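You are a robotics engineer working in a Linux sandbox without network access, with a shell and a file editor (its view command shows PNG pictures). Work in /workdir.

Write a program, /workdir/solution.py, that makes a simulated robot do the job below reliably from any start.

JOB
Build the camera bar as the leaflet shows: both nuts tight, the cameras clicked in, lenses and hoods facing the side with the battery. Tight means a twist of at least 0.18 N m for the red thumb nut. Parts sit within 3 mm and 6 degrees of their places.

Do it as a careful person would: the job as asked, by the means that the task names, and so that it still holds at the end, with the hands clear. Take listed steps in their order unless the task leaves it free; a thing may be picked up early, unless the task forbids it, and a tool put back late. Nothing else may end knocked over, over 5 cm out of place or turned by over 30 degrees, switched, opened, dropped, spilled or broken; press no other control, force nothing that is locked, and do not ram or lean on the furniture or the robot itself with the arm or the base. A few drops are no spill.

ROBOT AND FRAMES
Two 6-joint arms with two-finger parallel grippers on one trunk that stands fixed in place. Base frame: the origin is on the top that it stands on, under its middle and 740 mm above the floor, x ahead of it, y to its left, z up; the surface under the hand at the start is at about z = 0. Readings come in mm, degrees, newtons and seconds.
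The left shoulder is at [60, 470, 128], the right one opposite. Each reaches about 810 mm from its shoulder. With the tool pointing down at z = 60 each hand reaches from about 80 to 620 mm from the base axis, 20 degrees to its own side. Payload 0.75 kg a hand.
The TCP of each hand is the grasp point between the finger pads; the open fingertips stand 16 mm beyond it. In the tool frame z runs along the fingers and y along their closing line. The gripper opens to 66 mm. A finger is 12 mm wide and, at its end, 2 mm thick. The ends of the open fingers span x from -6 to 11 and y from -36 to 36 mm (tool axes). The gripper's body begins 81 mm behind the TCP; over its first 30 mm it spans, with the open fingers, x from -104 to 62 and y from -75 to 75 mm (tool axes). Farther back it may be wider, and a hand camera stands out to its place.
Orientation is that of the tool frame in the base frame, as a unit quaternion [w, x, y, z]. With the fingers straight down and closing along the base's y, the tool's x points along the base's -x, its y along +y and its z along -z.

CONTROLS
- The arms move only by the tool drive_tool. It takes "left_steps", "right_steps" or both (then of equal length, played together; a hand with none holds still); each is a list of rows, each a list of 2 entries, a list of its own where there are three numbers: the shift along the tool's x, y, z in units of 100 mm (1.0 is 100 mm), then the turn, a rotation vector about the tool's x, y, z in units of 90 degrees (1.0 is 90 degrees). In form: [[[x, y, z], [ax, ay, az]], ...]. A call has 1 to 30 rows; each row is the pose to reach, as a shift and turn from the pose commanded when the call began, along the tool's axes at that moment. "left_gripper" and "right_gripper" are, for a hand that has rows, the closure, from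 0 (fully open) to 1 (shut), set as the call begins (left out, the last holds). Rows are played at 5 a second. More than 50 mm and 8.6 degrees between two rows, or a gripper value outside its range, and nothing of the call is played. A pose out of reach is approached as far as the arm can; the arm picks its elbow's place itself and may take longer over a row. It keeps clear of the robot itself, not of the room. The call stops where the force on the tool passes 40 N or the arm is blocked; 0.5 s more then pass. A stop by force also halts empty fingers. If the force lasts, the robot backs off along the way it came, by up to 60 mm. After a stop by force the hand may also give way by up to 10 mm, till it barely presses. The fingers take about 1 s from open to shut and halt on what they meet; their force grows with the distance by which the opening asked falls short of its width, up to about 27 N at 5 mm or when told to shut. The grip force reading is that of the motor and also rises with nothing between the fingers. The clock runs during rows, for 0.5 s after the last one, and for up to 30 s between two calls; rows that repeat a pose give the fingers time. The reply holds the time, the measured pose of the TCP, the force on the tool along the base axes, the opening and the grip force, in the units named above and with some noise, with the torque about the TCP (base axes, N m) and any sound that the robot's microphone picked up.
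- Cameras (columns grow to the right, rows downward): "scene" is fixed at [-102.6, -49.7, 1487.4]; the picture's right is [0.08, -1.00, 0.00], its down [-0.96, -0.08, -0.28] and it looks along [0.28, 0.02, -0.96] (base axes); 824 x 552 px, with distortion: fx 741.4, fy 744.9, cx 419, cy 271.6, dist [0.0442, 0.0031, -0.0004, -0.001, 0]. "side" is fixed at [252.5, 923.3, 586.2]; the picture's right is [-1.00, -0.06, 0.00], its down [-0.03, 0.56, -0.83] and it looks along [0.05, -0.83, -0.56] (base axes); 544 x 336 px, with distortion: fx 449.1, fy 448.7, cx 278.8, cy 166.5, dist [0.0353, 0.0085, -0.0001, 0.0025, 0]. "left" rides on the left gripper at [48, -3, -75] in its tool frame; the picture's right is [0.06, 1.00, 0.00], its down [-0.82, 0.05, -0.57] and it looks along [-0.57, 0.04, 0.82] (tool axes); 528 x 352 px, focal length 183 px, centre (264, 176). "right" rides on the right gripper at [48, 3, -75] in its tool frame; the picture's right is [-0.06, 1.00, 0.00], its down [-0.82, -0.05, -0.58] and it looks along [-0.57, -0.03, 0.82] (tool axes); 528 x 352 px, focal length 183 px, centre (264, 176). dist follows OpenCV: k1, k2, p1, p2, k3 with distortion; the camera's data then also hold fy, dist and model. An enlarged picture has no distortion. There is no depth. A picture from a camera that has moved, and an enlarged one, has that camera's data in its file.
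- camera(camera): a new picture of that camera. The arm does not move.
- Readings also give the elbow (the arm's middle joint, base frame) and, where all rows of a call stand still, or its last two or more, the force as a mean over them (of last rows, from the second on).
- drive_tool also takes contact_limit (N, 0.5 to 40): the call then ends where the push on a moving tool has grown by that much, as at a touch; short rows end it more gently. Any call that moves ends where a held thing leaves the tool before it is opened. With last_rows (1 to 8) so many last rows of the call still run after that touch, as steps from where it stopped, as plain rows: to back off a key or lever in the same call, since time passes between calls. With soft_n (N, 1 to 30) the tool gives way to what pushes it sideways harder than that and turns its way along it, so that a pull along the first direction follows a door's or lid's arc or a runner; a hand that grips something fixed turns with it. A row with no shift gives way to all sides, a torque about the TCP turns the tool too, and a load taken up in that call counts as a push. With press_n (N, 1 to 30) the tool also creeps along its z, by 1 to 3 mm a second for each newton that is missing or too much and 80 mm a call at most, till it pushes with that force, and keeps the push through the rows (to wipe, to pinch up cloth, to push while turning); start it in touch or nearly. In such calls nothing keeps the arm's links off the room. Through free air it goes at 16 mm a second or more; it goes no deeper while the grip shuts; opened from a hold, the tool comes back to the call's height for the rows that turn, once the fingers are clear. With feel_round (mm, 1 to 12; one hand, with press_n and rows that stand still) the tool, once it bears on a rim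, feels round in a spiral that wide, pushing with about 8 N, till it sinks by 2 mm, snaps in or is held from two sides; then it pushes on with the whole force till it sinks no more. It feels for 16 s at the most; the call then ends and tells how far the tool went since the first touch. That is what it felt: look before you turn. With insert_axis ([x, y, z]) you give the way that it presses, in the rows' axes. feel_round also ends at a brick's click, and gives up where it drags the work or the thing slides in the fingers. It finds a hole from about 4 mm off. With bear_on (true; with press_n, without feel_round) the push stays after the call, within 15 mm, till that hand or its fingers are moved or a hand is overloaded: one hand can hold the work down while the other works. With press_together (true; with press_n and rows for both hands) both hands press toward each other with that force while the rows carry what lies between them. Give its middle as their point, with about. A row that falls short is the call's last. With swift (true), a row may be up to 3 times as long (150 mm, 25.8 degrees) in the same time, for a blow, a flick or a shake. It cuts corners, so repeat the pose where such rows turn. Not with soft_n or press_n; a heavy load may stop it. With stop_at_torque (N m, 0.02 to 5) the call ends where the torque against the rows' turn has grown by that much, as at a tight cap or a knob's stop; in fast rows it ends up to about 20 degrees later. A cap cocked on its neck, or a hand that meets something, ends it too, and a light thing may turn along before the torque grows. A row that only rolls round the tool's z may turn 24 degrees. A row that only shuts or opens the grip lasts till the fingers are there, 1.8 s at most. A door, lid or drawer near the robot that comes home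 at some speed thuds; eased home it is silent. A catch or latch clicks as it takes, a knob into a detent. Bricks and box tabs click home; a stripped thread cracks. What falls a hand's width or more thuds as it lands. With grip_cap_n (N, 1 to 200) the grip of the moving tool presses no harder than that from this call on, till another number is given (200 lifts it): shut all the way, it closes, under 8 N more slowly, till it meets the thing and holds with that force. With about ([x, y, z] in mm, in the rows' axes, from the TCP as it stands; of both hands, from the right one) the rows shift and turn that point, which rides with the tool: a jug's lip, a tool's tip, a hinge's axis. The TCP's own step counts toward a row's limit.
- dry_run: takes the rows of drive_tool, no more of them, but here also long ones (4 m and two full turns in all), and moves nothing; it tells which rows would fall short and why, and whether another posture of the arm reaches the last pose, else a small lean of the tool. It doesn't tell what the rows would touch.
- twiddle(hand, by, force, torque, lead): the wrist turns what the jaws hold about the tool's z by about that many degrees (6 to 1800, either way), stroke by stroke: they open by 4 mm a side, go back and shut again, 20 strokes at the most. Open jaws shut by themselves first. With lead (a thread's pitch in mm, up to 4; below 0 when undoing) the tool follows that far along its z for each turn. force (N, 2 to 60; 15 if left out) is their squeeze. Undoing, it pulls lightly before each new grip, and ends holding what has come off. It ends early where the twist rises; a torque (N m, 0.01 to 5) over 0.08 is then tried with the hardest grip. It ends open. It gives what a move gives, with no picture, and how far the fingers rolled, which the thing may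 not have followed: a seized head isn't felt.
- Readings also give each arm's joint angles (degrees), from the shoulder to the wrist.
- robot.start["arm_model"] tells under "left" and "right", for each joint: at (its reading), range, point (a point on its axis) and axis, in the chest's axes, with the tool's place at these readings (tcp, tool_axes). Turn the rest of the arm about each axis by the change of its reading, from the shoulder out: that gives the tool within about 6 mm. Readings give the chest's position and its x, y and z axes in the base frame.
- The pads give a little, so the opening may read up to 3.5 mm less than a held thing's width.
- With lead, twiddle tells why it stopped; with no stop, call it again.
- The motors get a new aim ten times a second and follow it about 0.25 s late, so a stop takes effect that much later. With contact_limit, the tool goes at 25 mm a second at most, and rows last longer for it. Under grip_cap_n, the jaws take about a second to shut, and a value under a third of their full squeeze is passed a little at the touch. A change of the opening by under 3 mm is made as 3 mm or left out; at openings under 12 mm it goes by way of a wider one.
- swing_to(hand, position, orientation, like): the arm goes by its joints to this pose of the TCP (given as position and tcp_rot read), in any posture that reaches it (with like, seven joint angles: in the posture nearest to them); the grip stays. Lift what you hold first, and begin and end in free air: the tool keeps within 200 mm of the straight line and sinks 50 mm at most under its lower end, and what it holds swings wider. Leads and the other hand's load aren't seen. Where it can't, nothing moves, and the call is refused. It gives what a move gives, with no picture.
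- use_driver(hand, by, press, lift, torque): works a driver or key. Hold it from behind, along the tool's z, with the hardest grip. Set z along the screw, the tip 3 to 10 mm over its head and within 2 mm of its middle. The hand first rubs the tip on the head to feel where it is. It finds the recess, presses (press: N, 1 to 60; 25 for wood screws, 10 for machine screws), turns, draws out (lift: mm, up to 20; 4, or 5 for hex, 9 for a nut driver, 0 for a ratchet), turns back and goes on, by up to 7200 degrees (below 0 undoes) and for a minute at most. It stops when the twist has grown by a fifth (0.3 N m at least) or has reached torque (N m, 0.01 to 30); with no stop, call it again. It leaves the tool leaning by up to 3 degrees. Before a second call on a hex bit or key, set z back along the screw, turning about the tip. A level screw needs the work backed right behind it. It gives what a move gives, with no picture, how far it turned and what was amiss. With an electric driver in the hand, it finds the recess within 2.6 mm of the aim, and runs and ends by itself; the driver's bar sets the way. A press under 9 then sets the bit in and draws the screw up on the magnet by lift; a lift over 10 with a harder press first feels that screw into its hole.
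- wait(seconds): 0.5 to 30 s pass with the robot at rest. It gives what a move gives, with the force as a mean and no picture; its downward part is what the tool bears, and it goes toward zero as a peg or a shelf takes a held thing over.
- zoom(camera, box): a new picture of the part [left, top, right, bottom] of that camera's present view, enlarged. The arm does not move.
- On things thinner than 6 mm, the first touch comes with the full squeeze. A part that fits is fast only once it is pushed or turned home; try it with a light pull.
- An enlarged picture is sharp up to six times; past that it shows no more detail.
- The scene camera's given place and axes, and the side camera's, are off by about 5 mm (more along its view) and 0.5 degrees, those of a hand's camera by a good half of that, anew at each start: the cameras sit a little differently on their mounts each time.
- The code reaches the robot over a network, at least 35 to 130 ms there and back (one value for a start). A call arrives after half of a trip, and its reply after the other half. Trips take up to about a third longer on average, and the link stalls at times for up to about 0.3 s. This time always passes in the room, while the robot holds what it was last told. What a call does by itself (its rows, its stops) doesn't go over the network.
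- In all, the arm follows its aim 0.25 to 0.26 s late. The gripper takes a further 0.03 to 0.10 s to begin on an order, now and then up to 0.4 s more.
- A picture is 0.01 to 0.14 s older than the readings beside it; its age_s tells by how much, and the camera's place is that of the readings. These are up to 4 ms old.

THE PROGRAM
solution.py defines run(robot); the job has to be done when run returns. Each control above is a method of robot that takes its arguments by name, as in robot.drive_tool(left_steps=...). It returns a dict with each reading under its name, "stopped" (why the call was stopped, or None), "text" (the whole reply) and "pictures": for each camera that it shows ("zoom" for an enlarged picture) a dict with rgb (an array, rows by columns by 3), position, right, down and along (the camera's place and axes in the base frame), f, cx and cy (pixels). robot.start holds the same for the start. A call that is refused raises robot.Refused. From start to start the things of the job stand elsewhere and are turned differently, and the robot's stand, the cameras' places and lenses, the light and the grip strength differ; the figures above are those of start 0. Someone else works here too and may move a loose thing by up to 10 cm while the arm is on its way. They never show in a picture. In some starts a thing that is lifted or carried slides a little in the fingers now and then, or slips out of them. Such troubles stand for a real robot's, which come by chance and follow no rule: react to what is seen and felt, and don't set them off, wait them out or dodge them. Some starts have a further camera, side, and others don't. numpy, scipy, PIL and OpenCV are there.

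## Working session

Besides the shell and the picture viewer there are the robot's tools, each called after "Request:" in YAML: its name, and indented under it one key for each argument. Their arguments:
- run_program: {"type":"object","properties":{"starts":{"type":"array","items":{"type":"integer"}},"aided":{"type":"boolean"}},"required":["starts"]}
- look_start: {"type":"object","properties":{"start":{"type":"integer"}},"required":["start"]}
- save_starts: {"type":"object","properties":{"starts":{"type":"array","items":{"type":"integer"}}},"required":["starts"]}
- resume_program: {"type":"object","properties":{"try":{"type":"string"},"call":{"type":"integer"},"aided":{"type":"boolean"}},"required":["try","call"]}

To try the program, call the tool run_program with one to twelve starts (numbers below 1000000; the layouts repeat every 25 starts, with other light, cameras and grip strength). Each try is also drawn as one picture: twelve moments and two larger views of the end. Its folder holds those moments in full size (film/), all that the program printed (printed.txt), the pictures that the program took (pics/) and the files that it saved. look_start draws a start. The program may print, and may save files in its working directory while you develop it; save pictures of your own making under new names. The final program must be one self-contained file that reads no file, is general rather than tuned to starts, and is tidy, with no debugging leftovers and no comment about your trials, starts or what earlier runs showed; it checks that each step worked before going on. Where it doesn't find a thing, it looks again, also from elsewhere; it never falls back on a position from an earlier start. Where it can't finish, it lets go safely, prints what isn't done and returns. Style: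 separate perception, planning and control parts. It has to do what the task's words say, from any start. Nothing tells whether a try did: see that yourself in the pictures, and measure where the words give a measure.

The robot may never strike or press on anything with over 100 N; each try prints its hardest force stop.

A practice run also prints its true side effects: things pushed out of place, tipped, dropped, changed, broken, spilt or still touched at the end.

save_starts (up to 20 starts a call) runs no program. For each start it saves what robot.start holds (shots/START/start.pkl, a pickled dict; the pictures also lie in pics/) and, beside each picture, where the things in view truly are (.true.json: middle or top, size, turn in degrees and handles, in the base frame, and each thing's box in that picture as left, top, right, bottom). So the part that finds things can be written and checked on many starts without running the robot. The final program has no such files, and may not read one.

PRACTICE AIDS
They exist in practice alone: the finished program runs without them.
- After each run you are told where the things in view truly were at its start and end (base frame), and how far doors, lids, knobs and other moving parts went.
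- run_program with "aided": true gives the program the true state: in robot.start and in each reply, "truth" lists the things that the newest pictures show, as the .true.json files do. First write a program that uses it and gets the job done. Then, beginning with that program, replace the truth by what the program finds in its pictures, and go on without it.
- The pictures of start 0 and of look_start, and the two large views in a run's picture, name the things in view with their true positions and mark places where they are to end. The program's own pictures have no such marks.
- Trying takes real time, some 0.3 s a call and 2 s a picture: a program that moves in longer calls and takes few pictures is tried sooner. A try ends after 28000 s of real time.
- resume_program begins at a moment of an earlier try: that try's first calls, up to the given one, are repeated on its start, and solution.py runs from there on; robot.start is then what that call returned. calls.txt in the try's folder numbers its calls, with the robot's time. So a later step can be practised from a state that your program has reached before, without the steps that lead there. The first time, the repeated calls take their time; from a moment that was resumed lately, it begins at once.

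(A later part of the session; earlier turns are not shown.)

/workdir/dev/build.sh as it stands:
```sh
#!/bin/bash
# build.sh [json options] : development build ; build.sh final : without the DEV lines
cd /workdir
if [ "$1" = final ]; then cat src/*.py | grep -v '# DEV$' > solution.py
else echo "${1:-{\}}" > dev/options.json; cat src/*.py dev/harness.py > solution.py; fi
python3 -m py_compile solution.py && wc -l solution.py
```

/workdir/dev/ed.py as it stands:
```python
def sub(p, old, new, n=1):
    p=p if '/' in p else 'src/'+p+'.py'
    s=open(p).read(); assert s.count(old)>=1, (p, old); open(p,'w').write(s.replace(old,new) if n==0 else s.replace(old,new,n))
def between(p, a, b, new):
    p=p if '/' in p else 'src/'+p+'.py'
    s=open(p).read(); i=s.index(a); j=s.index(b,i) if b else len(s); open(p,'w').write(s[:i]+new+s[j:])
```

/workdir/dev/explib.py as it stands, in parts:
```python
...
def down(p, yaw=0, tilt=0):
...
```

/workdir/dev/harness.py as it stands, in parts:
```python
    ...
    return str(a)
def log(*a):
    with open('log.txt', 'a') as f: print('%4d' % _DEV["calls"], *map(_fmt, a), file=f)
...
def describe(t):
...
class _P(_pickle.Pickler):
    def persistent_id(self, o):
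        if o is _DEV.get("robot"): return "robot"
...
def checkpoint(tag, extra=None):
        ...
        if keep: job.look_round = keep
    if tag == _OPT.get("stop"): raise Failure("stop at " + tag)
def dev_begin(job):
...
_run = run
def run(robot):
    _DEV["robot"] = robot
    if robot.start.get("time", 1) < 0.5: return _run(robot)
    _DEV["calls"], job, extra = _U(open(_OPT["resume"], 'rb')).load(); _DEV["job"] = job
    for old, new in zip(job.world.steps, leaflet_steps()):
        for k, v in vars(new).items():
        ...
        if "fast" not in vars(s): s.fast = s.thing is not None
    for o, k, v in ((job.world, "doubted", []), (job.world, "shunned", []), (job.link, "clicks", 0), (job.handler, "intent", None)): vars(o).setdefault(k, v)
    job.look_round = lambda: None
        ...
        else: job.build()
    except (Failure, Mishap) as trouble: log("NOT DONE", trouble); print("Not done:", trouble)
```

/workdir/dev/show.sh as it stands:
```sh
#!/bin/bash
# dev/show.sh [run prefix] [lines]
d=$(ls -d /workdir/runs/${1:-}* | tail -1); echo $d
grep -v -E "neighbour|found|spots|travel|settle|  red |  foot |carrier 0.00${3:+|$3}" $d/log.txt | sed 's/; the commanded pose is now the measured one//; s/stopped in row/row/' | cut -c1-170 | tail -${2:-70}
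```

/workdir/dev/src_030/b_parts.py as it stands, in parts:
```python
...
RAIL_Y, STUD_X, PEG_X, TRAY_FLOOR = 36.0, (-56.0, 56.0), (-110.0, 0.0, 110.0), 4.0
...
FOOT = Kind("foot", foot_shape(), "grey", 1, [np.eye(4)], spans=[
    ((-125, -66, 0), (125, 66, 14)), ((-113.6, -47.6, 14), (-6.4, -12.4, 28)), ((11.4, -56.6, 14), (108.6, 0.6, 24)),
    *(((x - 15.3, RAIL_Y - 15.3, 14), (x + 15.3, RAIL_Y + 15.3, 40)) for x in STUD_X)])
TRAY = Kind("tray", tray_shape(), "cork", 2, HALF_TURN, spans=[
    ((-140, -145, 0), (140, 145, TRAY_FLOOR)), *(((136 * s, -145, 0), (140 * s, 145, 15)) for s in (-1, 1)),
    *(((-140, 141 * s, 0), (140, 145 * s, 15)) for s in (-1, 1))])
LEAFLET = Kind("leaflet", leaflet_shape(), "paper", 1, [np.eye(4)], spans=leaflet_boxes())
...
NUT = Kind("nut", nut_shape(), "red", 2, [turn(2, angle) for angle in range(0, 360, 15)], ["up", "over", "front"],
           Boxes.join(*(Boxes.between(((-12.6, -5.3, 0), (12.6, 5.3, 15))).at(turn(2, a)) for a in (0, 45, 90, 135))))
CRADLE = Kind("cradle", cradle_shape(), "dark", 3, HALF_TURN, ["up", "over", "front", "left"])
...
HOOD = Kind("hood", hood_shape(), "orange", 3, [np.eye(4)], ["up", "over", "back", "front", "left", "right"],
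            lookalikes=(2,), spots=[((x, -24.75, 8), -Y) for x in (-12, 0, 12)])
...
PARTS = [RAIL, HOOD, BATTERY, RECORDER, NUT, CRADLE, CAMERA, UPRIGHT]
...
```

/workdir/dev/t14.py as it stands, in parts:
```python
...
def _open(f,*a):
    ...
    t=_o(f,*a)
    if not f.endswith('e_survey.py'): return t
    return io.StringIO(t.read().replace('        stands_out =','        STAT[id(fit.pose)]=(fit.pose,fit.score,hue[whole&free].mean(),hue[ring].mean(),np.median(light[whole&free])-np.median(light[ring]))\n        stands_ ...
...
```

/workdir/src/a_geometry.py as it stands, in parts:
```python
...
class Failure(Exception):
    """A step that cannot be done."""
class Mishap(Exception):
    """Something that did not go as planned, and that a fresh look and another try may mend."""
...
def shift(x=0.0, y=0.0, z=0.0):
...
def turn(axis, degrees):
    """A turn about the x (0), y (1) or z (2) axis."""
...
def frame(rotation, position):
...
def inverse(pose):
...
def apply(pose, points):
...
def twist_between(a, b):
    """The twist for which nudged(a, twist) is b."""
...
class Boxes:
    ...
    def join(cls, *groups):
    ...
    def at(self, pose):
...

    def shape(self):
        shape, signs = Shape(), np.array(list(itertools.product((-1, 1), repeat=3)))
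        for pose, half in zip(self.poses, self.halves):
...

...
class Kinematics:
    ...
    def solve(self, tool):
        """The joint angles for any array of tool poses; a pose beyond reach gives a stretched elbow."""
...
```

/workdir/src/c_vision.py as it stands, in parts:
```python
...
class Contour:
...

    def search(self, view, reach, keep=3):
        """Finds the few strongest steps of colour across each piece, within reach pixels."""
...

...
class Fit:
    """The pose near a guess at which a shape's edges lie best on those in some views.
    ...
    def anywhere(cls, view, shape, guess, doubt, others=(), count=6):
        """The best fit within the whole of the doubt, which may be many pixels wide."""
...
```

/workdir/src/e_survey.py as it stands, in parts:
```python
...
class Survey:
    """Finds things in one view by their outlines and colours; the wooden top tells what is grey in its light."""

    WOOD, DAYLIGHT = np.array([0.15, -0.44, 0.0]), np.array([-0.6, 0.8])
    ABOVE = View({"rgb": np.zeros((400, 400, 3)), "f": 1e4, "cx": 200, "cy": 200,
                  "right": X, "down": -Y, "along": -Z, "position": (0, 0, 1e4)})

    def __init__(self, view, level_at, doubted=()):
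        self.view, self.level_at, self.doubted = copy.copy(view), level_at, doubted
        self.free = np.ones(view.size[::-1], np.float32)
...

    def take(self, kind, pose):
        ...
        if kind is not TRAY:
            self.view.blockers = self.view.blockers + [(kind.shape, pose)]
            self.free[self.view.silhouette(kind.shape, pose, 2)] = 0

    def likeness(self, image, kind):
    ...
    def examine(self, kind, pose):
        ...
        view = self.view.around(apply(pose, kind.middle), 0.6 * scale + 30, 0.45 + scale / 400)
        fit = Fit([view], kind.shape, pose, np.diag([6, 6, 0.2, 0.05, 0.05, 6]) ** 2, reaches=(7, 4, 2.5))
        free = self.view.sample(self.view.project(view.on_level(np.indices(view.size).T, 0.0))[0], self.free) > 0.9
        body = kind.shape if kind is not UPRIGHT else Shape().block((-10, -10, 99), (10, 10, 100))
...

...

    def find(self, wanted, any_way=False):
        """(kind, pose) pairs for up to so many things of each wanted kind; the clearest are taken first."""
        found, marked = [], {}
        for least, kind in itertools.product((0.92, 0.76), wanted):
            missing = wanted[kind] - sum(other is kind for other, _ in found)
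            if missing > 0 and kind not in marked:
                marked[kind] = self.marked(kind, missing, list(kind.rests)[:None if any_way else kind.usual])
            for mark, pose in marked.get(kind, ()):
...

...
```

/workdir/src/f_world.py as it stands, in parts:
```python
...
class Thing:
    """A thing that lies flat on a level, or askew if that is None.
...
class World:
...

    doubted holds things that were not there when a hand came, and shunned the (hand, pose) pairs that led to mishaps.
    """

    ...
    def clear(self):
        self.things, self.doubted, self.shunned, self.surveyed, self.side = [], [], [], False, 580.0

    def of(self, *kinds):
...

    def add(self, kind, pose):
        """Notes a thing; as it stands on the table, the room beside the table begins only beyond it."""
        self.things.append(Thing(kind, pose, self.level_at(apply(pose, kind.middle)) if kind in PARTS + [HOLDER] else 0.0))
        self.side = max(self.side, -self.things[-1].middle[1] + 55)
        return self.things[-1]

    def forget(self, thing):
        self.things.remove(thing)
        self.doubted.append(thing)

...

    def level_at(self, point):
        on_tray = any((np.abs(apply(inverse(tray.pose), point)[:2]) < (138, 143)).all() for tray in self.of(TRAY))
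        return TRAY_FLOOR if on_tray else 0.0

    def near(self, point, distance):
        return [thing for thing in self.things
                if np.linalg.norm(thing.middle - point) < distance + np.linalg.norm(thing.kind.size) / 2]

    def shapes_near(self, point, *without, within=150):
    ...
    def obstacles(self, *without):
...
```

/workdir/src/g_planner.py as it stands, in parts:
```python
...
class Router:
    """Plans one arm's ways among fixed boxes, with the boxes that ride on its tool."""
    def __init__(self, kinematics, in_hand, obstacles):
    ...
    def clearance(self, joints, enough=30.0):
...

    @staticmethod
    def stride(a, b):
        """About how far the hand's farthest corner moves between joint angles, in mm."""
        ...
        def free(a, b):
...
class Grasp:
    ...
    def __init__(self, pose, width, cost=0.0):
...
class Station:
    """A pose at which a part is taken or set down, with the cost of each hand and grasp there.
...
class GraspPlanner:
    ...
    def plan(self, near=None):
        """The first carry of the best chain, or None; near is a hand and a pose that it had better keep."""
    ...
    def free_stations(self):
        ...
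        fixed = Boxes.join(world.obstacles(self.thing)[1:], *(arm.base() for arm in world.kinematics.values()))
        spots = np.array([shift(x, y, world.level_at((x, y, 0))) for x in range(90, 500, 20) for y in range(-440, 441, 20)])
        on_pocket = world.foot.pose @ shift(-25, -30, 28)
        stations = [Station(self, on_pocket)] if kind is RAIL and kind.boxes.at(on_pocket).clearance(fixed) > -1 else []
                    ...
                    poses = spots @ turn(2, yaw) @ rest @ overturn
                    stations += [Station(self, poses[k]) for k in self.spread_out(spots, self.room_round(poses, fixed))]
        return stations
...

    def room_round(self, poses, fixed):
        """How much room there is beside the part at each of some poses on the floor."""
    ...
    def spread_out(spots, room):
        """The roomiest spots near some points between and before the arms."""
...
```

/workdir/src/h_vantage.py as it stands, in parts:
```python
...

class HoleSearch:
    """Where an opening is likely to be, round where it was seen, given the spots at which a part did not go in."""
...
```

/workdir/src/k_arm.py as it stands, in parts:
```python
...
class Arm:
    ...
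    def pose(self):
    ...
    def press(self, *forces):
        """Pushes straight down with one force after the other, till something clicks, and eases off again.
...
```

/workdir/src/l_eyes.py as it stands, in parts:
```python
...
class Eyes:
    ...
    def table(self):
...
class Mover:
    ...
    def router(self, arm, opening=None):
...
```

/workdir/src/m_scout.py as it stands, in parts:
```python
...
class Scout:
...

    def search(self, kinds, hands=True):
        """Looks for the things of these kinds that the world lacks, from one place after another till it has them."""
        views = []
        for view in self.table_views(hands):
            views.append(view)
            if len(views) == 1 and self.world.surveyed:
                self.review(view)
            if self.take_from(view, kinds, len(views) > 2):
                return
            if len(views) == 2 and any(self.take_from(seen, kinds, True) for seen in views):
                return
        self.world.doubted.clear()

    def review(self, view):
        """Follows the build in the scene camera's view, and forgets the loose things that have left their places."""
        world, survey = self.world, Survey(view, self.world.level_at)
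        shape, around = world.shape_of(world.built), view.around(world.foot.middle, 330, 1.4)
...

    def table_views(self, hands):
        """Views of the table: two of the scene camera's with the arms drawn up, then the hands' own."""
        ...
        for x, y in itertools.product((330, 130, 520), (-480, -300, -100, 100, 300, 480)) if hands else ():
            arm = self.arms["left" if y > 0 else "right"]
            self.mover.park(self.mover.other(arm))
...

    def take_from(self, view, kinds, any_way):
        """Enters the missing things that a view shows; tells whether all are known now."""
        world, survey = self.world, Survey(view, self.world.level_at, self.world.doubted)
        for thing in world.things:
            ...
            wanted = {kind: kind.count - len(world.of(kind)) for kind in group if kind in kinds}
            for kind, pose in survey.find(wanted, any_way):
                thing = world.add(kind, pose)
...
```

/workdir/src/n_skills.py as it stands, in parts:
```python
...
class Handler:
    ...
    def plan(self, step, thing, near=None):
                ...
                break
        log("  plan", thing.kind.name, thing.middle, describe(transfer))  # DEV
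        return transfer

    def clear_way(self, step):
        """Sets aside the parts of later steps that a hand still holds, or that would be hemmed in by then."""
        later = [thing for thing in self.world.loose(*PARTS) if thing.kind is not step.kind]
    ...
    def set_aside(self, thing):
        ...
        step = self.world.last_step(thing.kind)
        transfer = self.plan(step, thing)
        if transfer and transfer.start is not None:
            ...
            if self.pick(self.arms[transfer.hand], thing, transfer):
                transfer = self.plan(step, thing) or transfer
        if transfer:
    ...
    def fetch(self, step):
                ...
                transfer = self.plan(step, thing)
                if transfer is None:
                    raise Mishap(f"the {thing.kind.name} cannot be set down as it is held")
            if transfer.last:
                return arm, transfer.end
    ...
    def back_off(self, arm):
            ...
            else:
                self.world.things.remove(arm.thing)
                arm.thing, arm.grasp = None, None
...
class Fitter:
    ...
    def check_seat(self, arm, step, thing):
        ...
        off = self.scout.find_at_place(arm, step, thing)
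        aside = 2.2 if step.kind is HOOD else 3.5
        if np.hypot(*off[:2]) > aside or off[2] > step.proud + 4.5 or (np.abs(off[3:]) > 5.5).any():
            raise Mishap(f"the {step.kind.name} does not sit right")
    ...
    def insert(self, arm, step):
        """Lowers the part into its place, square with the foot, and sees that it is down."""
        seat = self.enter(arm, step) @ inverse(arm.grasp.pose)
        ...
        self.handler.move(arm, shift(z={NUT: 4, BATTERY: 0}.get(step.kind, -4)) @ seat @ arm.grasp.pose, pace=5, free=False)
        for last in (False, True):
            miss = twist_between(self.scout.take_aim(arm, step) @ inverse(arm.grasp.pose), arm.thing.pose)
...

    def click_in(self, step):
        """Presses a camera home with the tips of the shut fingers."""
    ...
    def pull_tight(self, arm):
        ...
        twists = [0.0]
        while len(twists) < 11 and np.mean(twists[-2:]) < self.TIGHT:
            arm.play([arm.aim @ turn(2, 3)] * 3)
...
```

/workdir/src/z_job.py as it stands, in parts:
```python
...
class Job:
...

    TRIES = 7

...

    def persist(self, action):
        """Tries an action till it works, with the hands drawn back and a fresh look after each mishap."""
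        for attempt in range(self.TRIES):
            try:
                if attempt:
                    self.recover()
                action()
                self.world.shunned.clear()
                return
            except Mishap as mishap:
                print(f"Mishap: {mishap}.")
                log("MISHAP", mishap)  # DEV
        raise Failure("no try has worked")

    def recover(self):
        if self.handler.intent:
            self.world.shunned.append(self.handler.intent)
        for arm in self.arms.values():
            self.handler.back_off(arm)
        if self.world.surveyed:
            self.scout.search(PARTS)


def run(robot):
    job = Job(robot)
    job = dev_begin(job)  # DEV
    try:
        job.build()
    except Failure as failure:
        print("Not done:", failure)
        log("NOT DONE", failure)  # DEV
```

Request:
run_program:
  starts: [0,7]

```text
start 0: the program ran to its end; ended at 907 s after 441 calls; force stops 0; side effects: cb nut1 is still touched; picture: runs/032_start0/film.png
truly, at the start (base frame, mm): camera bar foot middle [366.0, -39.0, 20.0], turned 3.0 degrees; upright middle [390.0, 415.0, 67.0], turned -90.0 degrees; upright middle [390.0, 350.0, 67.0], turned -90.0 degrees; camera rail middle [462.0, 315.0, 15.0], turned -90.0 degrees; camera cradle middle [155.0, -170.0, 10.0], turned -108.0 degrees; sun hood middle [443.0, -368.0, 18.0], turned 163.0 degrees; camera cradle middle [178.0, 39.0, 10.0], turned 30.0 degrees; sun hood middle [365.0, -295.0, 18.0], turned -90.0 degrees; camera cradle middle [261.0, -346.0, 14.0], turned -54.0 degrees; sun hood middle [397.0, -213.0, 18.0], turned 68.0 degrees; bar battery middle [294.0, 369.0, 36.0], turned -87.0 degrees; green recorder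 middle [54.0, 295.0, 14.0], turned -101.0 degrees; red thumb nut middle [352.0, 271.0, 12.0], turned 79.0 degrees; red thumb nut middle [240.0, 237.0, 12.0], turned -105.0 degrees; bar camera middle [580.0, -296.0, 14.0], turned -4.0 degrees; bar camera middle [187.0, -322.0, 14.0], turned 164.0 degrees
truly, at the end (base frame, mm): camera bar foot middle [366.0, -39.0, 20.0], turned 3.0 degrees; upright middle [420.0, 0.0, 77.0], turned -177.0 degrees; upright middle [308.0, -6.0, 77.0], turned 91.0 degrees; camera rail middle [364.0, -2.0, 125.0], turned -177.0 degrees; camera cradle middle [155.0, -170.0, 10.0], turned -108.0 degrees; sun hood middle [443.0, -368.0, 18.0], turned 163.0 degrees; camera cradle middle [178.0, 39.0, 10.0], turned 30.0 degrees; sun hood middle [365.0, -295.0, 18.0], turned -90.0 degrees; camera cradle middle [261.0, -346.0, 14.0], turned -54.0 degrees; sun hood middle [397.0, -213.0, 18.0], turned 68.0 degrees; bar battery middle [294.0, 369.0, 36.0], turned -87.0 degrees; green recorder middle [54.0, 295.0, 14.0], turned -101.0 degrees; red thumb nut middle [308.0, -6.0, 133.0], turned -38.0 degrees; red thumb nut middle [418.0, -423.0, 808.0], turned -23.0 degrees; bar camera middle [580.0, -296.0, 14.0], turned -4.0 degrees; bar camera middle [111.0, 141.0, 14.0], turned 91.0 degrees
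Mishap: the nut does not sit right.
Mishap: the nut cannot be set down as it is held.
Mishap: no nut can be taken as things lie.
Mishap: no nut can be taken as things lie.
Mishap: no nut can be taken as things lie.
Mishap: no nut can be taken as things lie.
Mishap: no nut can be taken as things lie.
Not done: no try has worked

start 7: the program ran to its end; ended at 2036 s after 1091 calls; force stops 0; side effects: none; picture: runs/032_start7/film.png
truly, at the start (base frame, mm): camera bar foot middle [335.0, 10.0, 20.0], turned -90.0 degrees; upright middle [370.0, 431.0, 67.0], turned -87.0 degrees; upright middle [373.0, 366.0, 67.0], turned -87.0 degrees; camera rail middle [447.0, 335.0, 15.0], turned -87.0 degrees; camera cradle middle [56.0, -250.0, 10.0], turned 99.0 degrees; sun hood middle [260.0, -255.0, 18.0], turned -115.0 degrees; camera cradle middle [550.0, -298.0, 10.0], turned 11.0 degrees; sun hood middle [365.0, -295.0, 18.0], turned -90.0 degrees; camera cradle middle [294.0, -357.0, 14.0], turned 5.0 degrees; sun hood middle [669.0, -272.0, 14.0], turned 136.0 degrees; bar battery middle [135.0, 43.0, 32.0], turned 1.0 degrees; green recorder middle [279.0, 255.0, 18.0], turned -87.0 degrees; red thumb nut middle [344.0, 316.0, 12.0], turned -132.0 degrees; red thumb nut middle [441.0, 113.0, 8.0], turned 5.0 degrees; bar camera middle [452.0, 17.0, 14.0], turned 139.0 degrees; bar camera middle [390.0, -526.0, 14.0], turned 88.0 degrees
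truly, at the end (base frame, mm): camera bar foot middle [335.0, 10.0, 20.0], turned -90.0 degrees; upright middle [371.0, 66.0, 77.0], turned -91.0 degrees; upright middle [371.0, -46.0, 77.0], turned -2.0 degrees; camera rail middle [372.0, 11.0, 124.0], turned -90.0 degrees; camera cradle middle [371.0, 120.0, 136.0], turned 90.0 degrees; sun hood middle [364.0, 10.0, 189.0], turned -90.0 degrees; camera cradle middle [371.0, 10.0, 136.0], turned 90.0 degrees; sun hood middle [363.0, 121.0, 189.0], turned -90.0 degrees; camera cradle middle [372.0, -100.0, 136.0], turned 91.0 degrees; sun hood middle [364.0, -100.0, 189.0], turned -90.0 degrees; bar battery middle [304.0, 69.0, 46.0], turned 0.0 degrees; green recorder middle [306.0, -50.0, 28.0], turned 90.0 degrees; red thumb nut middle [371.0, 66.0, 133.0], turned 106.0 degrees; red thumb nut middle [371.0, -46.0, 133.0], turned 50.0 degrees; bar camera middle [371.0, 10.0, 168.0], turned -90.0 degrees; bar camera middle [371.0, 120.0, 168.0], turned -90.0 degrees
Mishap: the cradle does not go down.
Mishap: the cradle does not go down.
Mishap: the camera is not where it was.
Mishap: the left arm was stopped on its way (stopped in row 7 (left hand): the held thing left the tool; the commanded pose is now the measured one).
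```

```bash
cd /workdir; dev/show.sh 032_start0 62 'refine|review|build|held' | head -52 | cut -c1-140; echo; grep -E "stroke|turned|twists" runs/032_start7/log.txt | cut -c1-100 | head -12; grep -B9 -A1 "cradle does not go down" runs/032_start7/log.txt | grep -v -E "refine|  build" | cut -c1-130
```

```text
/workdir/runs/032_start0
 213   askew 0.70 50.91 [0.17 1.81 2.41 10.25 -0.06 0.03]
 213   plan nut [353.14 269.49 13.19] left cost 0.2 last tilt 0/0 end [305 -8 126] w 25.5
 216   inspect nut 0.63 52.71 [0.21 -0.12 1.5 0.31 -0.03 -2.79]
 216   askew 0.68 53.92 [-0.31 -0.15 2.99 2.24 1.1 -1.79]
 220   grip 23.00 25.50 [0.82 0.11 0.3 0.08 -0.29 -0.02]
 224 == checkpoint over nut sim 370 s, real 351 s, cpu 51 s
 226   line up 1.38 1.59
 233   landed [0 0] [0.36 0.1 -1.47] [7.4 -13.4 3.3]
 234   landed [0 0] [-0.28 -0.63 -1.07] [7.2 -11.9 4.8]
 240   landed [0.4 0.8] [0.24 0.94 -3.08] [6.6 -13 2.9]
 243   down [0.71 -0.05 7.28 0.51 0.19 -0.34] [7.7 -12.2 4.2]
 247   seat 0.65 47.26 [-0.33 0.8 7.36 1.41 -1.65 -0.11]
 247   stroke left 33 [-62.46 41.21 42.81 -0.26 95.68 -160]
 255   turned 23.00 [0.22 -0.47 3.57 -0.25 -0.03 40.15] None
 264   turned 23.20 [-0.45 -0.55 0.76 -0.12 0 40.07] None
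 271   turned 23.20 [0.03 -0.38 2.22 -0.38 -0.06 40.22] None
 279   turned 23.40 [0.52 0.41 -1.17 0.04 0.01 40.6] None
 286   turned 23.20 [-0.24 0.17 1.95 -0.08 0.1 40.06] None
 294   turned 23.40 [-0.09 0.69 1.31 0.03 0.01 40.25] None
 302   turned 23.20 [-0.5 0.02 -0.57 -0.26 -0.11 40.35] None
 309     ! drive_tool row 11 (left hand): the torque grew by the amount asked []
 309   turned 23.00 [-0.2 0.49 1.69 -0.45 0.13 78.46] row 11 (left hand): the torque grew by the amount asked
 321   twists [0 0.31 0.32 0.33 0.37]
 323 == checkpoint nut sim 633 s, real 612 s, cpu 55 s
 323   plan nut [240.17 237.57 11.5] left cost 0.8 last tilt 14/14 end [417 -5 126] w 25.5
 326   inspect nut 0.71 43.06 [0.43 -0.71 -0.41 -0 -0 3.21]
 326   plan nut [240.61 236.86 11.09] left cost 1.1 last tilt 14/14 end [417 -5 126] w 25.5
 329   inspect nut 0.68 45.68 [0.22 -0.14 -0.87 -0.03 0.05 0.97]
 333   grip 23.40 25.50 [0.64 0.5 0.97 -0.15 -0.3 -0.07]
 338 == checkpoint over nut sim 663 s, real 644 s, cpu 58 s
 340   line up 1.02 0.45
 348   landed [0 0] [-0.17 0.13 1.33] [9.1 -11.8 6.4]
 349   landed [0 0] [0.67 -0.48 1.41] [-1.1 -0.7 13.3]
 351   landed [-0.8 0.4] [-0.51 0.3 1.02] [7.4 -10.4 6.3]
 352   landed [-0.8 0.4] [-0.5 0.16 1.01] [7.5 -9.8 8.1]
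 356   landed [0.8 1.2] [0.49 1.53 -6.98] [7.9 -12.5 3.3]
 359   down [-0.37 0.85 6.25 0.15 -0.63 0.32] [8.8 -12 5.4]
 363   seat 0.78 40.47 [0.14 -0.86 11.34 -0.74 0.51 -0.62]
 363 MISHAP the nut does not sit right
 375 == checkpoint nut sim 711 s, real 708 s, cpu 62 s
 375   plan nut [417.56 -4.06 144.69] right cost 0.6 last tilt 16/14 end [418 -5 127] w 25.5
 379   inspect nut 0.72 44.50 [-0.34 -0.25 0.75 -0.02 0.01 0.46]
 379   plan nut [417.22 -4.31 145.44] right cost 0.7 last tilt 16/14 end [418 -5 127] w 25.5
 382   inspect nut 0.74 44.98 [0.43 0.32 -0.46 0.01 -0.02 -0.72]
 386   grip 23.40 25.50 [-0.72 -0.78 -3.71 -0.35 0.28 0.08]
 389   plan nut [416.62 -6.25 172.61] None
 401 == checkpoint nut sim 774 s, real 804 s, cpu 96 s
 401   plan nut [427.5 -422.37 795.24] None
 401 MISHAP no nut can be taken as things lie
 411 == checkpoint nut sim 807 s, real 874 s, cpu 129 s
 411   plan nut [417.1 -424.92 802.65] None

 268   stroke left 33 [-52.01 32.35 58.47 -0.08 89.11 -160]
 279   turned 23.50 [-1.14 0.03 0.07 0.1 0.22 40.16] None
 288   turned 23.50 [-0.84 -1.11 0.76 -0.07 0.11 40.18] None
 297   turned 24.10 [-0.8 0.48 -1.28 0.13 0.3 40.16] None
 304   turned 24.60 [-0.83 0.38 0.23 0.15 0.23 39.64] None
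 312   turned 24.90 [-1.4 -0.13 0.31 0.12 0.27 40.26] None
 320   turned 24.90 [-0.94 -0.26 -0.4 -0.02 0.25 39.96] None
 328   turned 24.60 [-1.47 0.48 -2.12 0.4 0.17 103.46] stopped in row 7 (left hand): the torque grew
 338   twists [0 0.27 0.28 0.34 0.35]
 370   stroke left 33 [-58.6 46.02 34.82 -0.08 85.07 -160]
 379   turned 23.50 [-0.73 0.66 0.19 -4.93 8.29 39.07] None
 386   turned 23.80 [-0.15 -0.27 1.06 -5.36 8.11 39.33] None
 472   down [0.64 1.14 6.16 0.56 -0.33 -0.69] [4.1 4.3 3]
 473   pressed 12 [371.74 115.97 150.28] [4.3 1 12.2]
 474   eased [370.32 115.7 149.28] [2.5 0 4.1]
 476   held 0.84 220.44 [-0.11 0.1 0.02 -0.18 -0.09 -0.22]
 476   down [-0.06 0.77 5.52 1.86 -1.24 -0.37] [2.5 0 4.1]
 476 MISHAP the cradle does not go down
 479   travel right [8 -5 35 0 30 0] 2
--
 505   down [0.53 1.06 6.55 1.1 -0.7 0.09] [4 5.8 2.1]
 506   pressed 12 [372.34 116.74 148.98] [2.4 1.3 11.4]
 507   eased [371.33 116.17 147.34] [1.1 1.1 3.2]
 509   held 0.84 216.35 [-0.1 -0.09 -0.46 0.07 -1.58 0.1]
 509   down [0.32 0.72 4.86 0.7 -0.94 0.15] [1.1 1.1 3.2]
 509 MISHAP the cradle does not go down
 512   travel right [8 -5 35 0 30 0] 2
```

```bash
cd /workdir; awk '$1>=333 && $1<=363' runs/032_start0/log.txt | grep -E "held|red|settle" | cut -c1-110; echo; awk '$1>=447 && $1<=540' runs/032_start7/log.txt | grep -E "plan|held|landed|line up|down|seat|grip" | cut -c1-120 | head -40; python3 dev/mont.py 3 1 runs/032_start0/dbg/0340_aim.jpg runs/032_start0/dbg/0359_aim.jpg runs/032_start0/dbg/0363_seat.jpg runs/032_start7/dbg/0472_aim.jpg runs/032_start7/dbg/0476_aim.jpg runs/032_start7/dbg/0509_aim.jpg
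```

```text
 336   held 0.68 51.13 [0.69 -0.26 -3.28 -0.15 -2.19 -0.06]
 340   held 0.67 53.74 [0.11 0 -0.13 -0.03 -0.03 0.14]
 341    settle [0.98 0.72 3.04 -0.34 0.01 -0.11]
 342    settle [1.13 0.61 3.21 -0.16 -0.34 -0.1]
 343    settle [0.32 0.14 2.71 -0.11 -0.31 -0.1]
 344    settle [0.82 -0.47 3.12 -0.21 -0.36 0.23]
 345    settle [0.73 -0.52 0.85 -0.07 -0.07 -0.21]
 346    settle [-1.04 1.9 -2.17 0.54 0.55 0.24]
 350    settle [-0.11 -0.41 -0.01 -0.09 -0.33 0.02]
 353    settle [-0.14 0.64 -0.3 -0.22 -0.03 0.03]
 354    settle [-0.25 -0.85 0.35 -0.36 -0.4 0.06]
 355    settle [0.06 0.05 1.43 -0.39 -0.11 0.03]
 359   held 0.65 46.44 [-0.24 0.04 0.7 0.38 0.44 -0.08]

 449   plan cradle [57 -249.55 11.41] right cost 3.6 last tilt 37/37 end [372 121 125] w 34.8
 455   grip 34.20 34.80 [0.43 -0.58 -0.35 -0 -0.05 -0.16]
 458   held 0.81 253.20 [-1.34 0.49 0.39 -0.08 1.2 -0.16]
 462   held 0.82 241.82 [0.08 -0 -0.15 0.4 -0.9 -0.12]
 462   line up 1.38 1.82
 469   landed [0 0] [0.42 -0.32 -3.51] [9.4 12.4 2.5]
 472   held 0.81 222.23 [0.07 -0.08 0.01 0.14 -0.22 0.23]
 472   down [0.64 1.14 6.16 0.56 -0.33 -0.69] [4.1 4.3 3]
 476   held 0.84 220.44 [-0.11 0.1 0.02 -0.18 -0.09 -0.22]
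 476   down [-0.06 0.77 5.52 1.86 -1.24 -0.37] [2.5 0 4.1]
 476 MISHAP the cradle does not go down
 490   plan cradle [397.02 -416.25 808.81] right cost 3.5 last tilt -/37 end [372 121 125] w 34.8
 490   plan cradle [397.02 -416.25 808.81] right cost 3.5 last tilt -/37 end [372 121 125] w 34.8
 494   held 0.83 219.67 [0.01 -0.08 -0.08 0.21 -0.38 0.13]
 494   line up 4.26 2.34
 497   held 0.83 230.42 [-0.02 -0.05 -0.28 0.09 -0.53 0.09]
 497   line up 1.02 1.85
 501   landed [0 0] [0.21 -0.64 -2.45] [9 12.9 2.1]
 502   landed [0 0] [0.24 0.2 -4.05] [-8.4 -13.8 1.9]
 505   held 0.83 224.63 [-0.14 0.06 0.09 0.04 -0.42 0.01]
 505   down [0.53 1.06 6.55 1.1 -0.7 0.09] [4 5.8 2.1]
 509   held 0.84 216.35 [-0.1 -0.09 -0.46 0.07 -1.58 0.1]
 509   down [0.32 0.72 4.86 0.7 -0.94 0.15] [1.1 1.1 3.2]
 509 MISHAP the cradle does not go down
 523   plan cradle [400.74 -415.44 806.94] right cost 4.8 relay tilt -/40 end [210 0 0] w 34.8
 523   plan cradle [400.74 -415.44 806.94] right cost 4.8 relay tilt -/40 end [210 0 0] w 34.8
 527   held 0.84 254.64 [0.13 0.1 -0.42 -0.18 -0.46 0]
 533   plan cradle [211.62 2.15 11.01] left cost 0.0 last tilt 0/0 end [373 121 124] w 34.8
 538   plan cradle [210.75 1.74 10.62] left cost 0.5 last tilt 0/0 end [373 121 124] w 34.8
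```

View /workdir/pics/v.png

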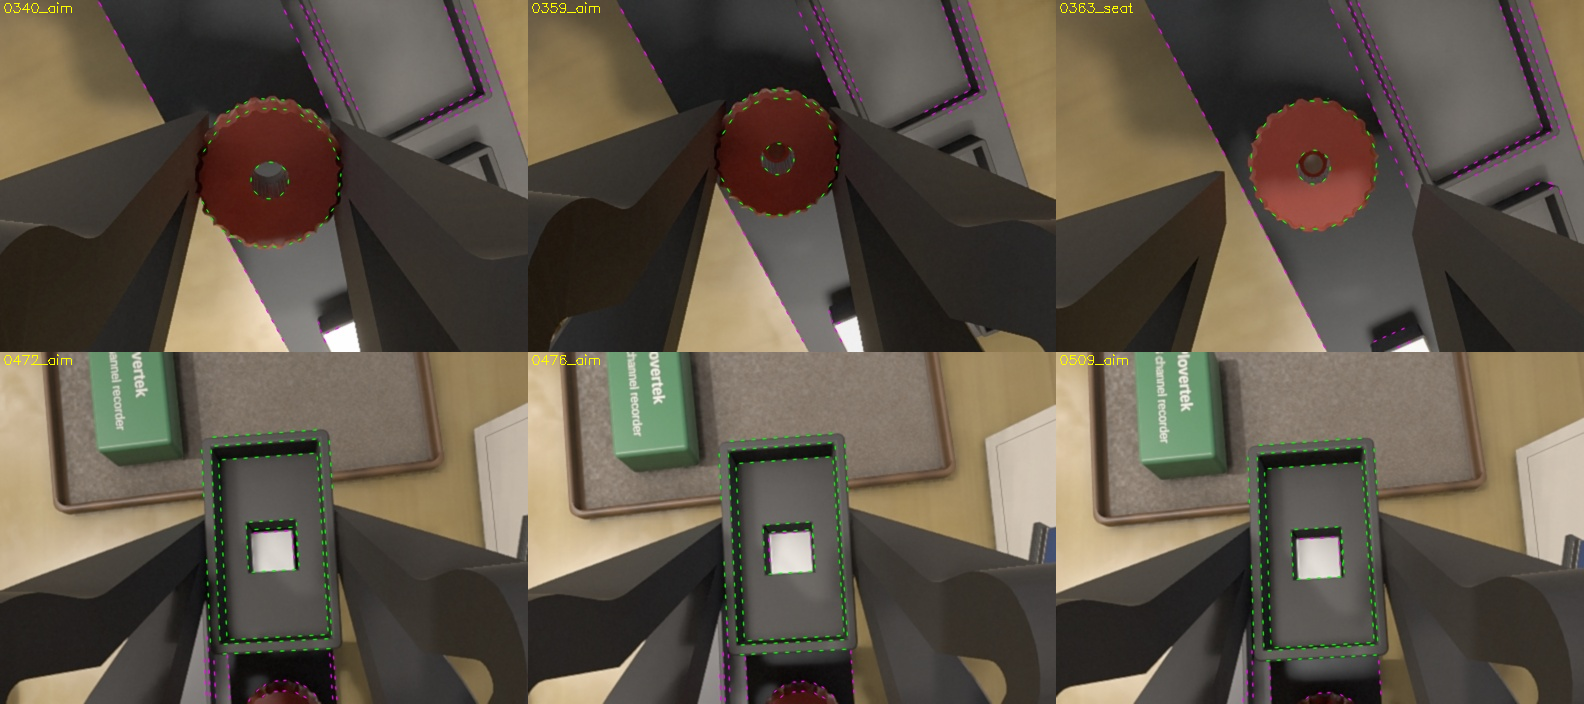

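```bash
cd /workdir; export OMP_NUM_THREADS=1; cat > /tmp/e4.py <<'E'
exec(open('dev/ed.py').read())
between('n_skills','        for last in (False, True):','    def click_in','''        if step.kind is not NUT and not self.is_down(arm, step):
            arm.press(12)
            if not self.is_down(arm, step) and step.kind not in (CRADLE, HOOD):
                raise Mishap(f"the {step.kind.name} does not go down")

    def is_down(self, arm, step):
        miss = twist_between(self.scout.take_aim(arm, step) @ inverse(arm.grasp.pose), arm.thing.pose)
        log("  down", miss, arm.force)  # DEV
        return miss[2] < step.proud + 4.5

''')
sub('n_skills','''        """Lowers the part into its place, square with the foot, and sees that it is down."""''','''        """Lowers the part into its place, square with the foot; a cradle or hood that binds drops once it is let go."""''')
sub('n_skills','''        aside = 2.2 if step.kind is HOOD else 3.5
        if np.hypot(*off[:2]) > aside or off[2] > step.proud + 4.5 or''','''        aside, above = 2.2 if step.kind is HOOD else 3.5, 8.0 if step.kind is NUT else 4.5
        if np.hypot(*off[:2]) > aside or off[2] > step.proud + above or''')
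sub('h_vantage','''class HoleSearch:''','''def unloading(router, held, spots):
    """The tool's pose that brings the boxes held in it down over one of some spots, as flat and as free as can be."""
    spins = np.array([turn(2, yaw) @ turn(1, 180 + lean) for yaw in range(0, 360, 45) for lean in range(-45, 46, 15)])
    lowest, own = ((spins[:, 2, :3] @ boxes.shape().points.T).min(axis=1) for boxes in (router.in_hand, held))
    tilts = np.degrees(np.arccos(np.abs(spins[:, 2, :3] @ held.poses[0, :3, :3]).max(axis=1).clip(0, 1)))
    tools = (spots[:, None] @ frame(spins[:, :3, :3], np.outer(2 - lowest, Z))).reshape(-1, 4, 4)
    costs = np.tile(own - lowest + tilts / 4, len(spots))
    joints = router.kinematics.solve(np.array([tools, shift(z=40) @ tools]))
    good = np.flatnonzero((router.kinematics.room(joints) > 10).all(axis=0))
    good = good[np.argsort(costs[good])[:1500]]
    above_floor = Router(router.kinematics, router.in_hand, router.obstacles.above(TRAY_FLOOR + 1))
    room = above_floor.clearance(joints[:, good]).min(axis=0)
    return tools[good[np.where(room > 8, costs[good] - room / 3, np.inf).argmin()]] if (room > 8).any() else None


class HoleSearch:''')
sub('a_geometry','''    def shape(self):
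        shape, signs''','''    def above(self, z):
        """Those of the boxes that reach higher than z."""
        return self[self.poses[:, 2, 3] + (np.abs(self.poses[:, 2, :3]) * self.halves).sum(axis=1) > z]

    def shape(self):
        shape, signs''')
between('g_planner','    def room_round','    @staticmethod\n    def spread_out','')
sub('g_planner','''                    stations += [Station(self, poses[k]) for k in self.spread_out(spots, self.room_round(poses, fixed))]''','''                    room = kind.boxes.at(poses).clearance(fixed.above(TRAY_FLOOR + 1), 60.0)
                    stations += [Station(self, poses[k]) for k in self.spread_out(spots, room)]''')
sub('g_planner','''        spots = np.array([shift(x, y, world.level_at((x, y, 0))) for x in range(90, 500, 20) for y in range(-440, 441, 20)])
''','''        spots = world.spots(20)
''')
sub('f_world','''    def near(self, point''','''    def spots(self, step):
        """Poses all over that part of the table and the trays which the hands reach well."""
        points = itertools.product(range(90, 500, step), range(-440, 441, step))
        return np.array([shift(x, y, self.level_at((x, y, 0))) for x, y in points])

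    def near(self, point''')
sub('n_skills','''    @staticmethod
    def let_go(arm):''','''    def unload(self, arm):
        """Puts down what a hand holds, however it sits there; it has to be found anew."""
        thing = arm.thing
        tool = unloading(self.mover.router(arm), thing.kind.boxes.at(inverse(arm.grasp.pose)), self.world.spots(40))
        if tool is None:
            raise Mishap(f"there is no room to put the {thing.kind.name} down")
        self.carry(arm, tool @ inverse(arm.grasp.pose), 40)
        self.move(arm, tool, pace=6)
        self.let_go(arm)
        self.world.things.remove(thing)
        self.draw_back(arm, 42)

    @staticmethod
    def let_go(arm):''')
sub('n_skills','''        log("  plan", thing.kind.name, thing.middle, describe(transfer))  # DEV
''','''        log("  plan", thing.kind.name, thing.middle, describe(transfer))  # DEV
        if arm and not transfer:
            self.unload(arm)
            raise Mishap(f"the {thing.kind.name} could not be used as it was held")
''')
sub('n_skills','''                if transfer is None:
                    raise Mishap(f"the {thing.kind.name} cannot be set down as it is held")
''','')
sub('n_skills','transfer = self.plan(step, thing) or transfer','transfer = self.plan(step, thing)')
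between('z_job','    def persist',None,'''    def persist(self, action):
        """Tries an action till it works, with the hands drawn back and a fresh look after each mishap."""
        for attempt in range(self.TRIES):
            try:
                if attempt:
                    self.recover()
                action()
                self.world.shunned.clear()
                return
            except (Mishap, ValueError) as mishap:
                print(f"Trying again: {mishap}.")
                log("MISHAP", mishap, _tb.format_exc() if isinstance(mishap, ValueError) else "")  # DEV
        raise Failure("no try has worked")

    def recover(self):
        if self.handler.intent:
            self.world.shunned.append(self.handler.intent)
        for arm in self.arms.values():
            self.handler.back_off(arm)
        if self.world.surveyed:
            self.scout.search(PARTS)

    def give_up(self, reason):
        """Puts down what the hands hold, draws them clear and tells what is left to do."""
        left = [step.kind.name for step in self.world.steps if not step.fast]
        print(f"Stopped: {reason}. Not built in: {', '.join(left) or 'nothing'}.")
        log("NOT DONE", reason, _tb.format_exc()[-900:])  # DEV
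        for arm in sorted(self.arms.values(), key=lambda arm: arm.thing is not None):
            with contextlib.suppress(Mishap):
                self.handler.back_off(arm)
                if arm.thing:
                    self.handler.unload(arm)
                self.mover.park(arm)


def run(robot):
    job = Job(robot)
    job = dev_begin(job)  # DEV
    try:
        job.build()
    except Exception as trouble:
        job.give_up(trouble)
''')
sub('z_job','TRIES = 7','TRIES = 9')
s=open('dev/harness.py').read()
s=s.replace('''raise Failure("stop at " + tag)''','''raise Halt()''').replace("def log(*a):","class Halt(BaseException): pass\ndef log(*a):",1)
s=s.replace('''    if robot.start.get("time", 1) < 0.5: return _run(robot)''','''    if robot.start.get("time", 1) < 0.5:
        with contextlib.suppress(Halt): _run(robot)
        return''').replace('''    except (Failure, Mishap) as trouble: log("NOT DONE", trouble); print("Not done:", trouble)''','''    except Halt: pass
    except (Failure, Mishap) as trouble: job.give_up(trouble)''')
open('dev/harness.py','w').write(s)
E
python3 /tmp/e4.py; dev/build.sh '{"resume":"/workdir/runs/032_start0/state/401.pkl","stop":"cradle"}'
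```

```text
2821 solution.py
```

Request:
resume_program:
  try: "032_start0"
  call: 401

```text
start 0: the program ran to its end; ended at 1144 s after 140 calls; force stops 0; side effects: none; picture: runs/033_start0/film.png
truly, at the start (base frame, mm): camera bar foot middle [366.0, -39.0, 20.0], turned 3.0 degrees; upright middle [390.0, 415.0, 67.0], turned -90.0 degrees; upright middle [390.0, 350.0, 67.0], turned -90.0 degrees; camera rail middle [462.0, 315.0, 15.0], turned -90.0 degrees; camera cradle middle [155.0, -170.0, 10.0], turned -108.0 degrees; sun hood middle [443.0, -368.0, 18.0], turned 163.0 degrees; camera cradle middle [178.0, 39.0, 10.0], turned 30.0 degrees; sun hood middle [365.0, -295.0, 18.0], turned -90.0 degrees; camera cradle middle [261.0, -346.0, 14.0], turned -54.0 degrees; sun hood middle [397.0, -213.0, 18.0], turned 68.0 degrees; bar battery middle [294.0, 369.0, 36.0], turned -87.0 degrees; green recorder middle [54.0, 295.0, 14.0], turned -101.0 degrees; red thumb nut middle [352.0, 271.0, 12.0], turned 79.0 degrees; red thumb nut middle [240.0, 237.0, 12.0], turned -105.0 degrees; bar camera middle [580.0, -296.0, 14.0], turned -4.0 degrees; bar camera middle [187.0, -322.0, 14.0], turned 164.0 degrees
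truly, at the end (base frame, mm): camera bar foot middle [366.0, -39.0, 20.0], turned 3.0 degrees; upright middle [420.0, -1.0, 77.0], turned -178.0 degrees; upright middle [309.0, -6.0, 77.0], turned 91.0 degrees; camera rail middle [364.0, -2.0, 124.0], turned -177.0 degrees; camera cradle middle [155.0, -170.0, 10.0], turned -108.0 degrees; sun hood middle [443.0, -368.0, 18.0], turned 163.0 degrees; camera cradle middle [178.0, 39.0, 10.0], turned 30.0 degrees; sun hood middle [365.0, -295.0, 18.0], turned -90.0 degrees; camera cradle middle [261.0, -346.0, 14.0], turned -54.0 degrees; sun hood middle [397.0, -213.0, 18.0], turned 68.0 degrees; bar battery middle [294.0, 369.0, 36.0], turned -87.0 degrees; green recorder middle [54.0, 295.0, 14.0], turned -101.0 degrees; red thumb nut middle [309.0, -6.0, 133.0], turned -37.0 degrees; red thumb nut middle [420.0, -1.0, 133.0], turned -73.0 degrees; bar camera middle [580.0, -296.0, 14.0], turned -4.0 degrees; bar camera middle [111.0, 141.0, 14.0], turned 91.0 degrees
Trying again: the nut could not be used as it was held.
```

```bash
cd /workdir; dev/show.sh 033 42 'refine|review|build|held|inspect|askew' | cut -c1-130
```

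```text
/workdir/runs/033_start0
 401 == checkpoint nut sim 774 s, real 782 s, cpu 1 s
 401   plan nut [427.5 -422.37 795.24] None
 420 == checkpoint nut sim 830 s, real 871 s, cpu 30 s
 420   plan nut [292.77 -241.01 11.5] right cost 0.5 last tilt 9/9 end [418 -4 127] w 25.5
 423   plan nut [292.72 -239.96 11.01] right cost 1.3 last tilt 15/14 end [418 -4 127] w 25.5
 429   grip 24.50 25.50 [-0.55 -0 -0.5 0.02 0.15 0.01]
 433 == checkpoint over nut sim 859 s, real 900 s, cpu 33 s
 435   line up 1.71 1.18
 442   landed [0 0] [-0.8 0.32 0.14] [9.5 11.1 5.1]
 443   landed [0 0] [0.08 0.58 -0.16] [-8.1 -9.7 6]
 451   landed [0 -0.8] [0.71 -1.01 -1.76] [9.6 11.5 2.9]
 452   landed [0 -0.8] [0.21 -0.61 -4.75] [8.6 12.8 3.4]
 457   seat 0.74 44.74 [1.08 -0.31 7.46 -0.94 -1.59 -3.22]
 457   stroke right 33 [53.14 44.61 37.04 -0.39 88.22 -160]
 465   turned 25.00 [0.25 1.32 -1.17 -4.26 -5.65 39.54] None
 473   turned 23.70 [-0.11 -0.14 0.58 -4 -5.68 39.41] None
 481   turned 23.70 [-1.13 -1.19 2.33 -4.01 -5.45 39.36] None
 491   turned 23.70 [0.22 -0.17 -1.48 -4.22 -5.57 39.63] None
 501   turned 23.70 [-1.07 -0.45 -2.97 -4.24 -5.48 39.52] None
 511   turned 23.70 [-1 -0.36 -0.01 -4.29 -5.19 39.49] None
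 521     ! drive_tool row 8 (right hand): the torque grew by the amount asked []
 521   turned 24.30 [-0.43 -0.83 4.76 -10.05 -13.65 94.96] row 8 (right hand): the torque grew by the amount asked
 539   twists [0 0.11 0.08 0.14 0.15 0.21 0.21 0.17 0.24 0.29 0.31]
 541 == checkpoint cradle sim 1144 s, real 1294 s, cpu 35 s
```

```bash
cd /workdir; export OMP_NUM_THREADS=1; cat > /tmp/e5.py <<'E'
exec(open('dev/ed.py').read())
sub('n_skills','while len(twists) < 11 and','while len(twists) < 17 and')
between('f_world','    def level_at','    def spots','''    def level_at(self, point):
        """The height of what a thing would lie on at a point."""
        for kind, half, level in ((FOOT, (122, 63), 14.0), (TRAY, (138, 143), TRAY_FLOOR)):
            if any((np.abs(apply(inverse(thing.pose), point)[:2]) < half).all() for thing in self.of(kind)):
                return level
        return 0.0

''')
between('f_world','    def add(self','    def forget','''    def add(self, kind, pose):
        """Notes a thing; as it stands on the table, the wall can only begin beyond it."""
        middle, flat = apply(pose, kind.middle), np.abs(pose[2, :3]).max() > 0.998
        self.things.append(Thing(kind, pose, 0.0 if kind in (FOOT, TRAY, LEAFLET) else self.level_at(middle) if flat else None))
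        self.side = max(self.side, -middle[1] + 50)
        return self.things[-1]

''')
sub('e_survey','''    """Finds things in one view by their outlines and colours; the wooden top tells what is grey in its light."""
''','''    """Finds things in one view by their outlines and colours; the wooden top tells what is grey in its light.

    With effort 0 it expects them to lie as usual, with 1 in any way and also on the foot, with 2 askew as well.
    """
''')
sub('e_survey','''    def __init__(self, view, level_at, doubted=()):
        self.view, self.level_at, self.doubted = copy.copy(view), level_at, doubted''','''    def __init__(self, view, level_at, doubted=(), effort=0):
        self.view, self.level_at, self.doubted, self.effort = copy.copy(view), level_at, doubted, effort''')
sub('e_survey','''            self.view.blockers = self.view.blockers + [(kind.shape, pose)]
            self.free''','''            self.view.blockers = self.view.blockers + [(kind.shape, pose)]
        if kind is not TRAY and not (kind is FOOT and self.effort):
            self.free''')
sub('e_survey','''        fit = Fit([view], kind.shape, pose, np.diag([6, 6, 0.2, 0.05, 0.05, 6]) ** 2, reaches=(7, 4, 2.5))
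''','''        if self.effort < 2:
            fit = Fit([view], kind.shape, pose, np.diag([6, 6, 0.2, 0.05, 0.05, 6]) ** 2, reaches=(7, 4, 2.5))
        else:
            fit = Fit.anywhere(view, kind.shape, shift(z=5) @ pose, np.diag([7, 7, 4, 12, 12, 10]) ** 2, count=4)
''')
sub('e_survey','''    def find(self, wanted, any_way=False):''','''    def find(self, wanted):''')
sub('e_survey','''itertools.product((0.92, 0.76), wanted)''','''itertools.product((0.92, 0.76 if self.effort < 2 else 0.7), wanted)''')
sub('e_survey','''None if any_way else kind.usual''','''None if self.effort else kind.usual''')
between('m_scout','    def search','    def review','''    def search(self, kinds, hands=True):
        """Looks for the things of these kinds that the world lacks, from one place after another till it has them."""
        self.clear_view()
        views = [self.eyes.table()]
        if self.world.surveyed:
            self.review(views[0])
        if any(self.take_from(views[0], kinds, effort) for effort in (0, 1)):
            return
        for view in self.hand_views() if hands else ():
            views.append(view)
            if self.take_from(view, kinds, 1):
                return
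        if not any(self.take_from(view, kinds, 2) for view in views):
            self.world.doubted.clear()

''')
between('m_scout','    def table_views','            arm = self.arms["left"','''    def hand_views(self):
        """Views from the hands all over the table, beginning near where a thing was last missed."""
        points = list(itertools.product((330, 130, 520), (-480, -300, -100, 100, 300, 480)))
        if self.world.missed is not None:
            points.sort(key=lambda point: np.hypot(*(point - self.world.missed[:2])))
        for x, y in points:
''')
sub('m_scout','''    def take_from(self, view, kinds, any_way):''','''    def take_from(self, view, kinds, effort):''')
sub('m_scout','''self.world.level_at, self.world.doubted)''','''self.world.level_at, self.world.doubted, effort)''')
sub('m_scout','''survey.find(wanted, any_way)''','''survey.find(wanted)''')
sub('m_scout','''                world.things.remove(thing)''','''                world.lose(thing)''')
sub('n_skills','''        self.world.things.remove(thing)''','''        self.world.lose(thing)''')
sub('n_skills','''                self.world.things.remove(arm.thing)''','''                self.world.lose(arm.thing)''')
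sub('f_world','''    def forget(self, thing):
        self.things.remove(thing)
''','''    def lose(self, thing):
        self.things.remove(thing)
        self.missed = thing.middle

    def forget(self, thing):
        self.lose(thing)
''')
sub('f_world','''        self.things, self.doubted, self.shunned, self.surveyed, self.side = [], [], [], False, 580.0
''','''        self.things, self.doubted, self.shunned, self.missed = [], [], [], None
        self.surveyed, self.side = False, 580.0
''')
sub('f_world','''    doubted holds things that were not there when a hand came, and shunned the (hand, pose) pairs that led to mishaps.
''','''    doubted holds things that were not there when a hand came, missed the place where one was last lost, and shunned
    the (hand, pose) pairs that led to mishaps. side is how far to the right the room is free.
''')
sub('dev/harness.py','(job.world, "shunned", []),','(job.world, "shunned", []), (job.world, "missed", None),')
E
python3 /tmp/e5.py; dev/build.sh '{"pictures":true}'; rm -rf dev/src_034; cp -r src dev/src_034
```

```text
2840 solution.py
```

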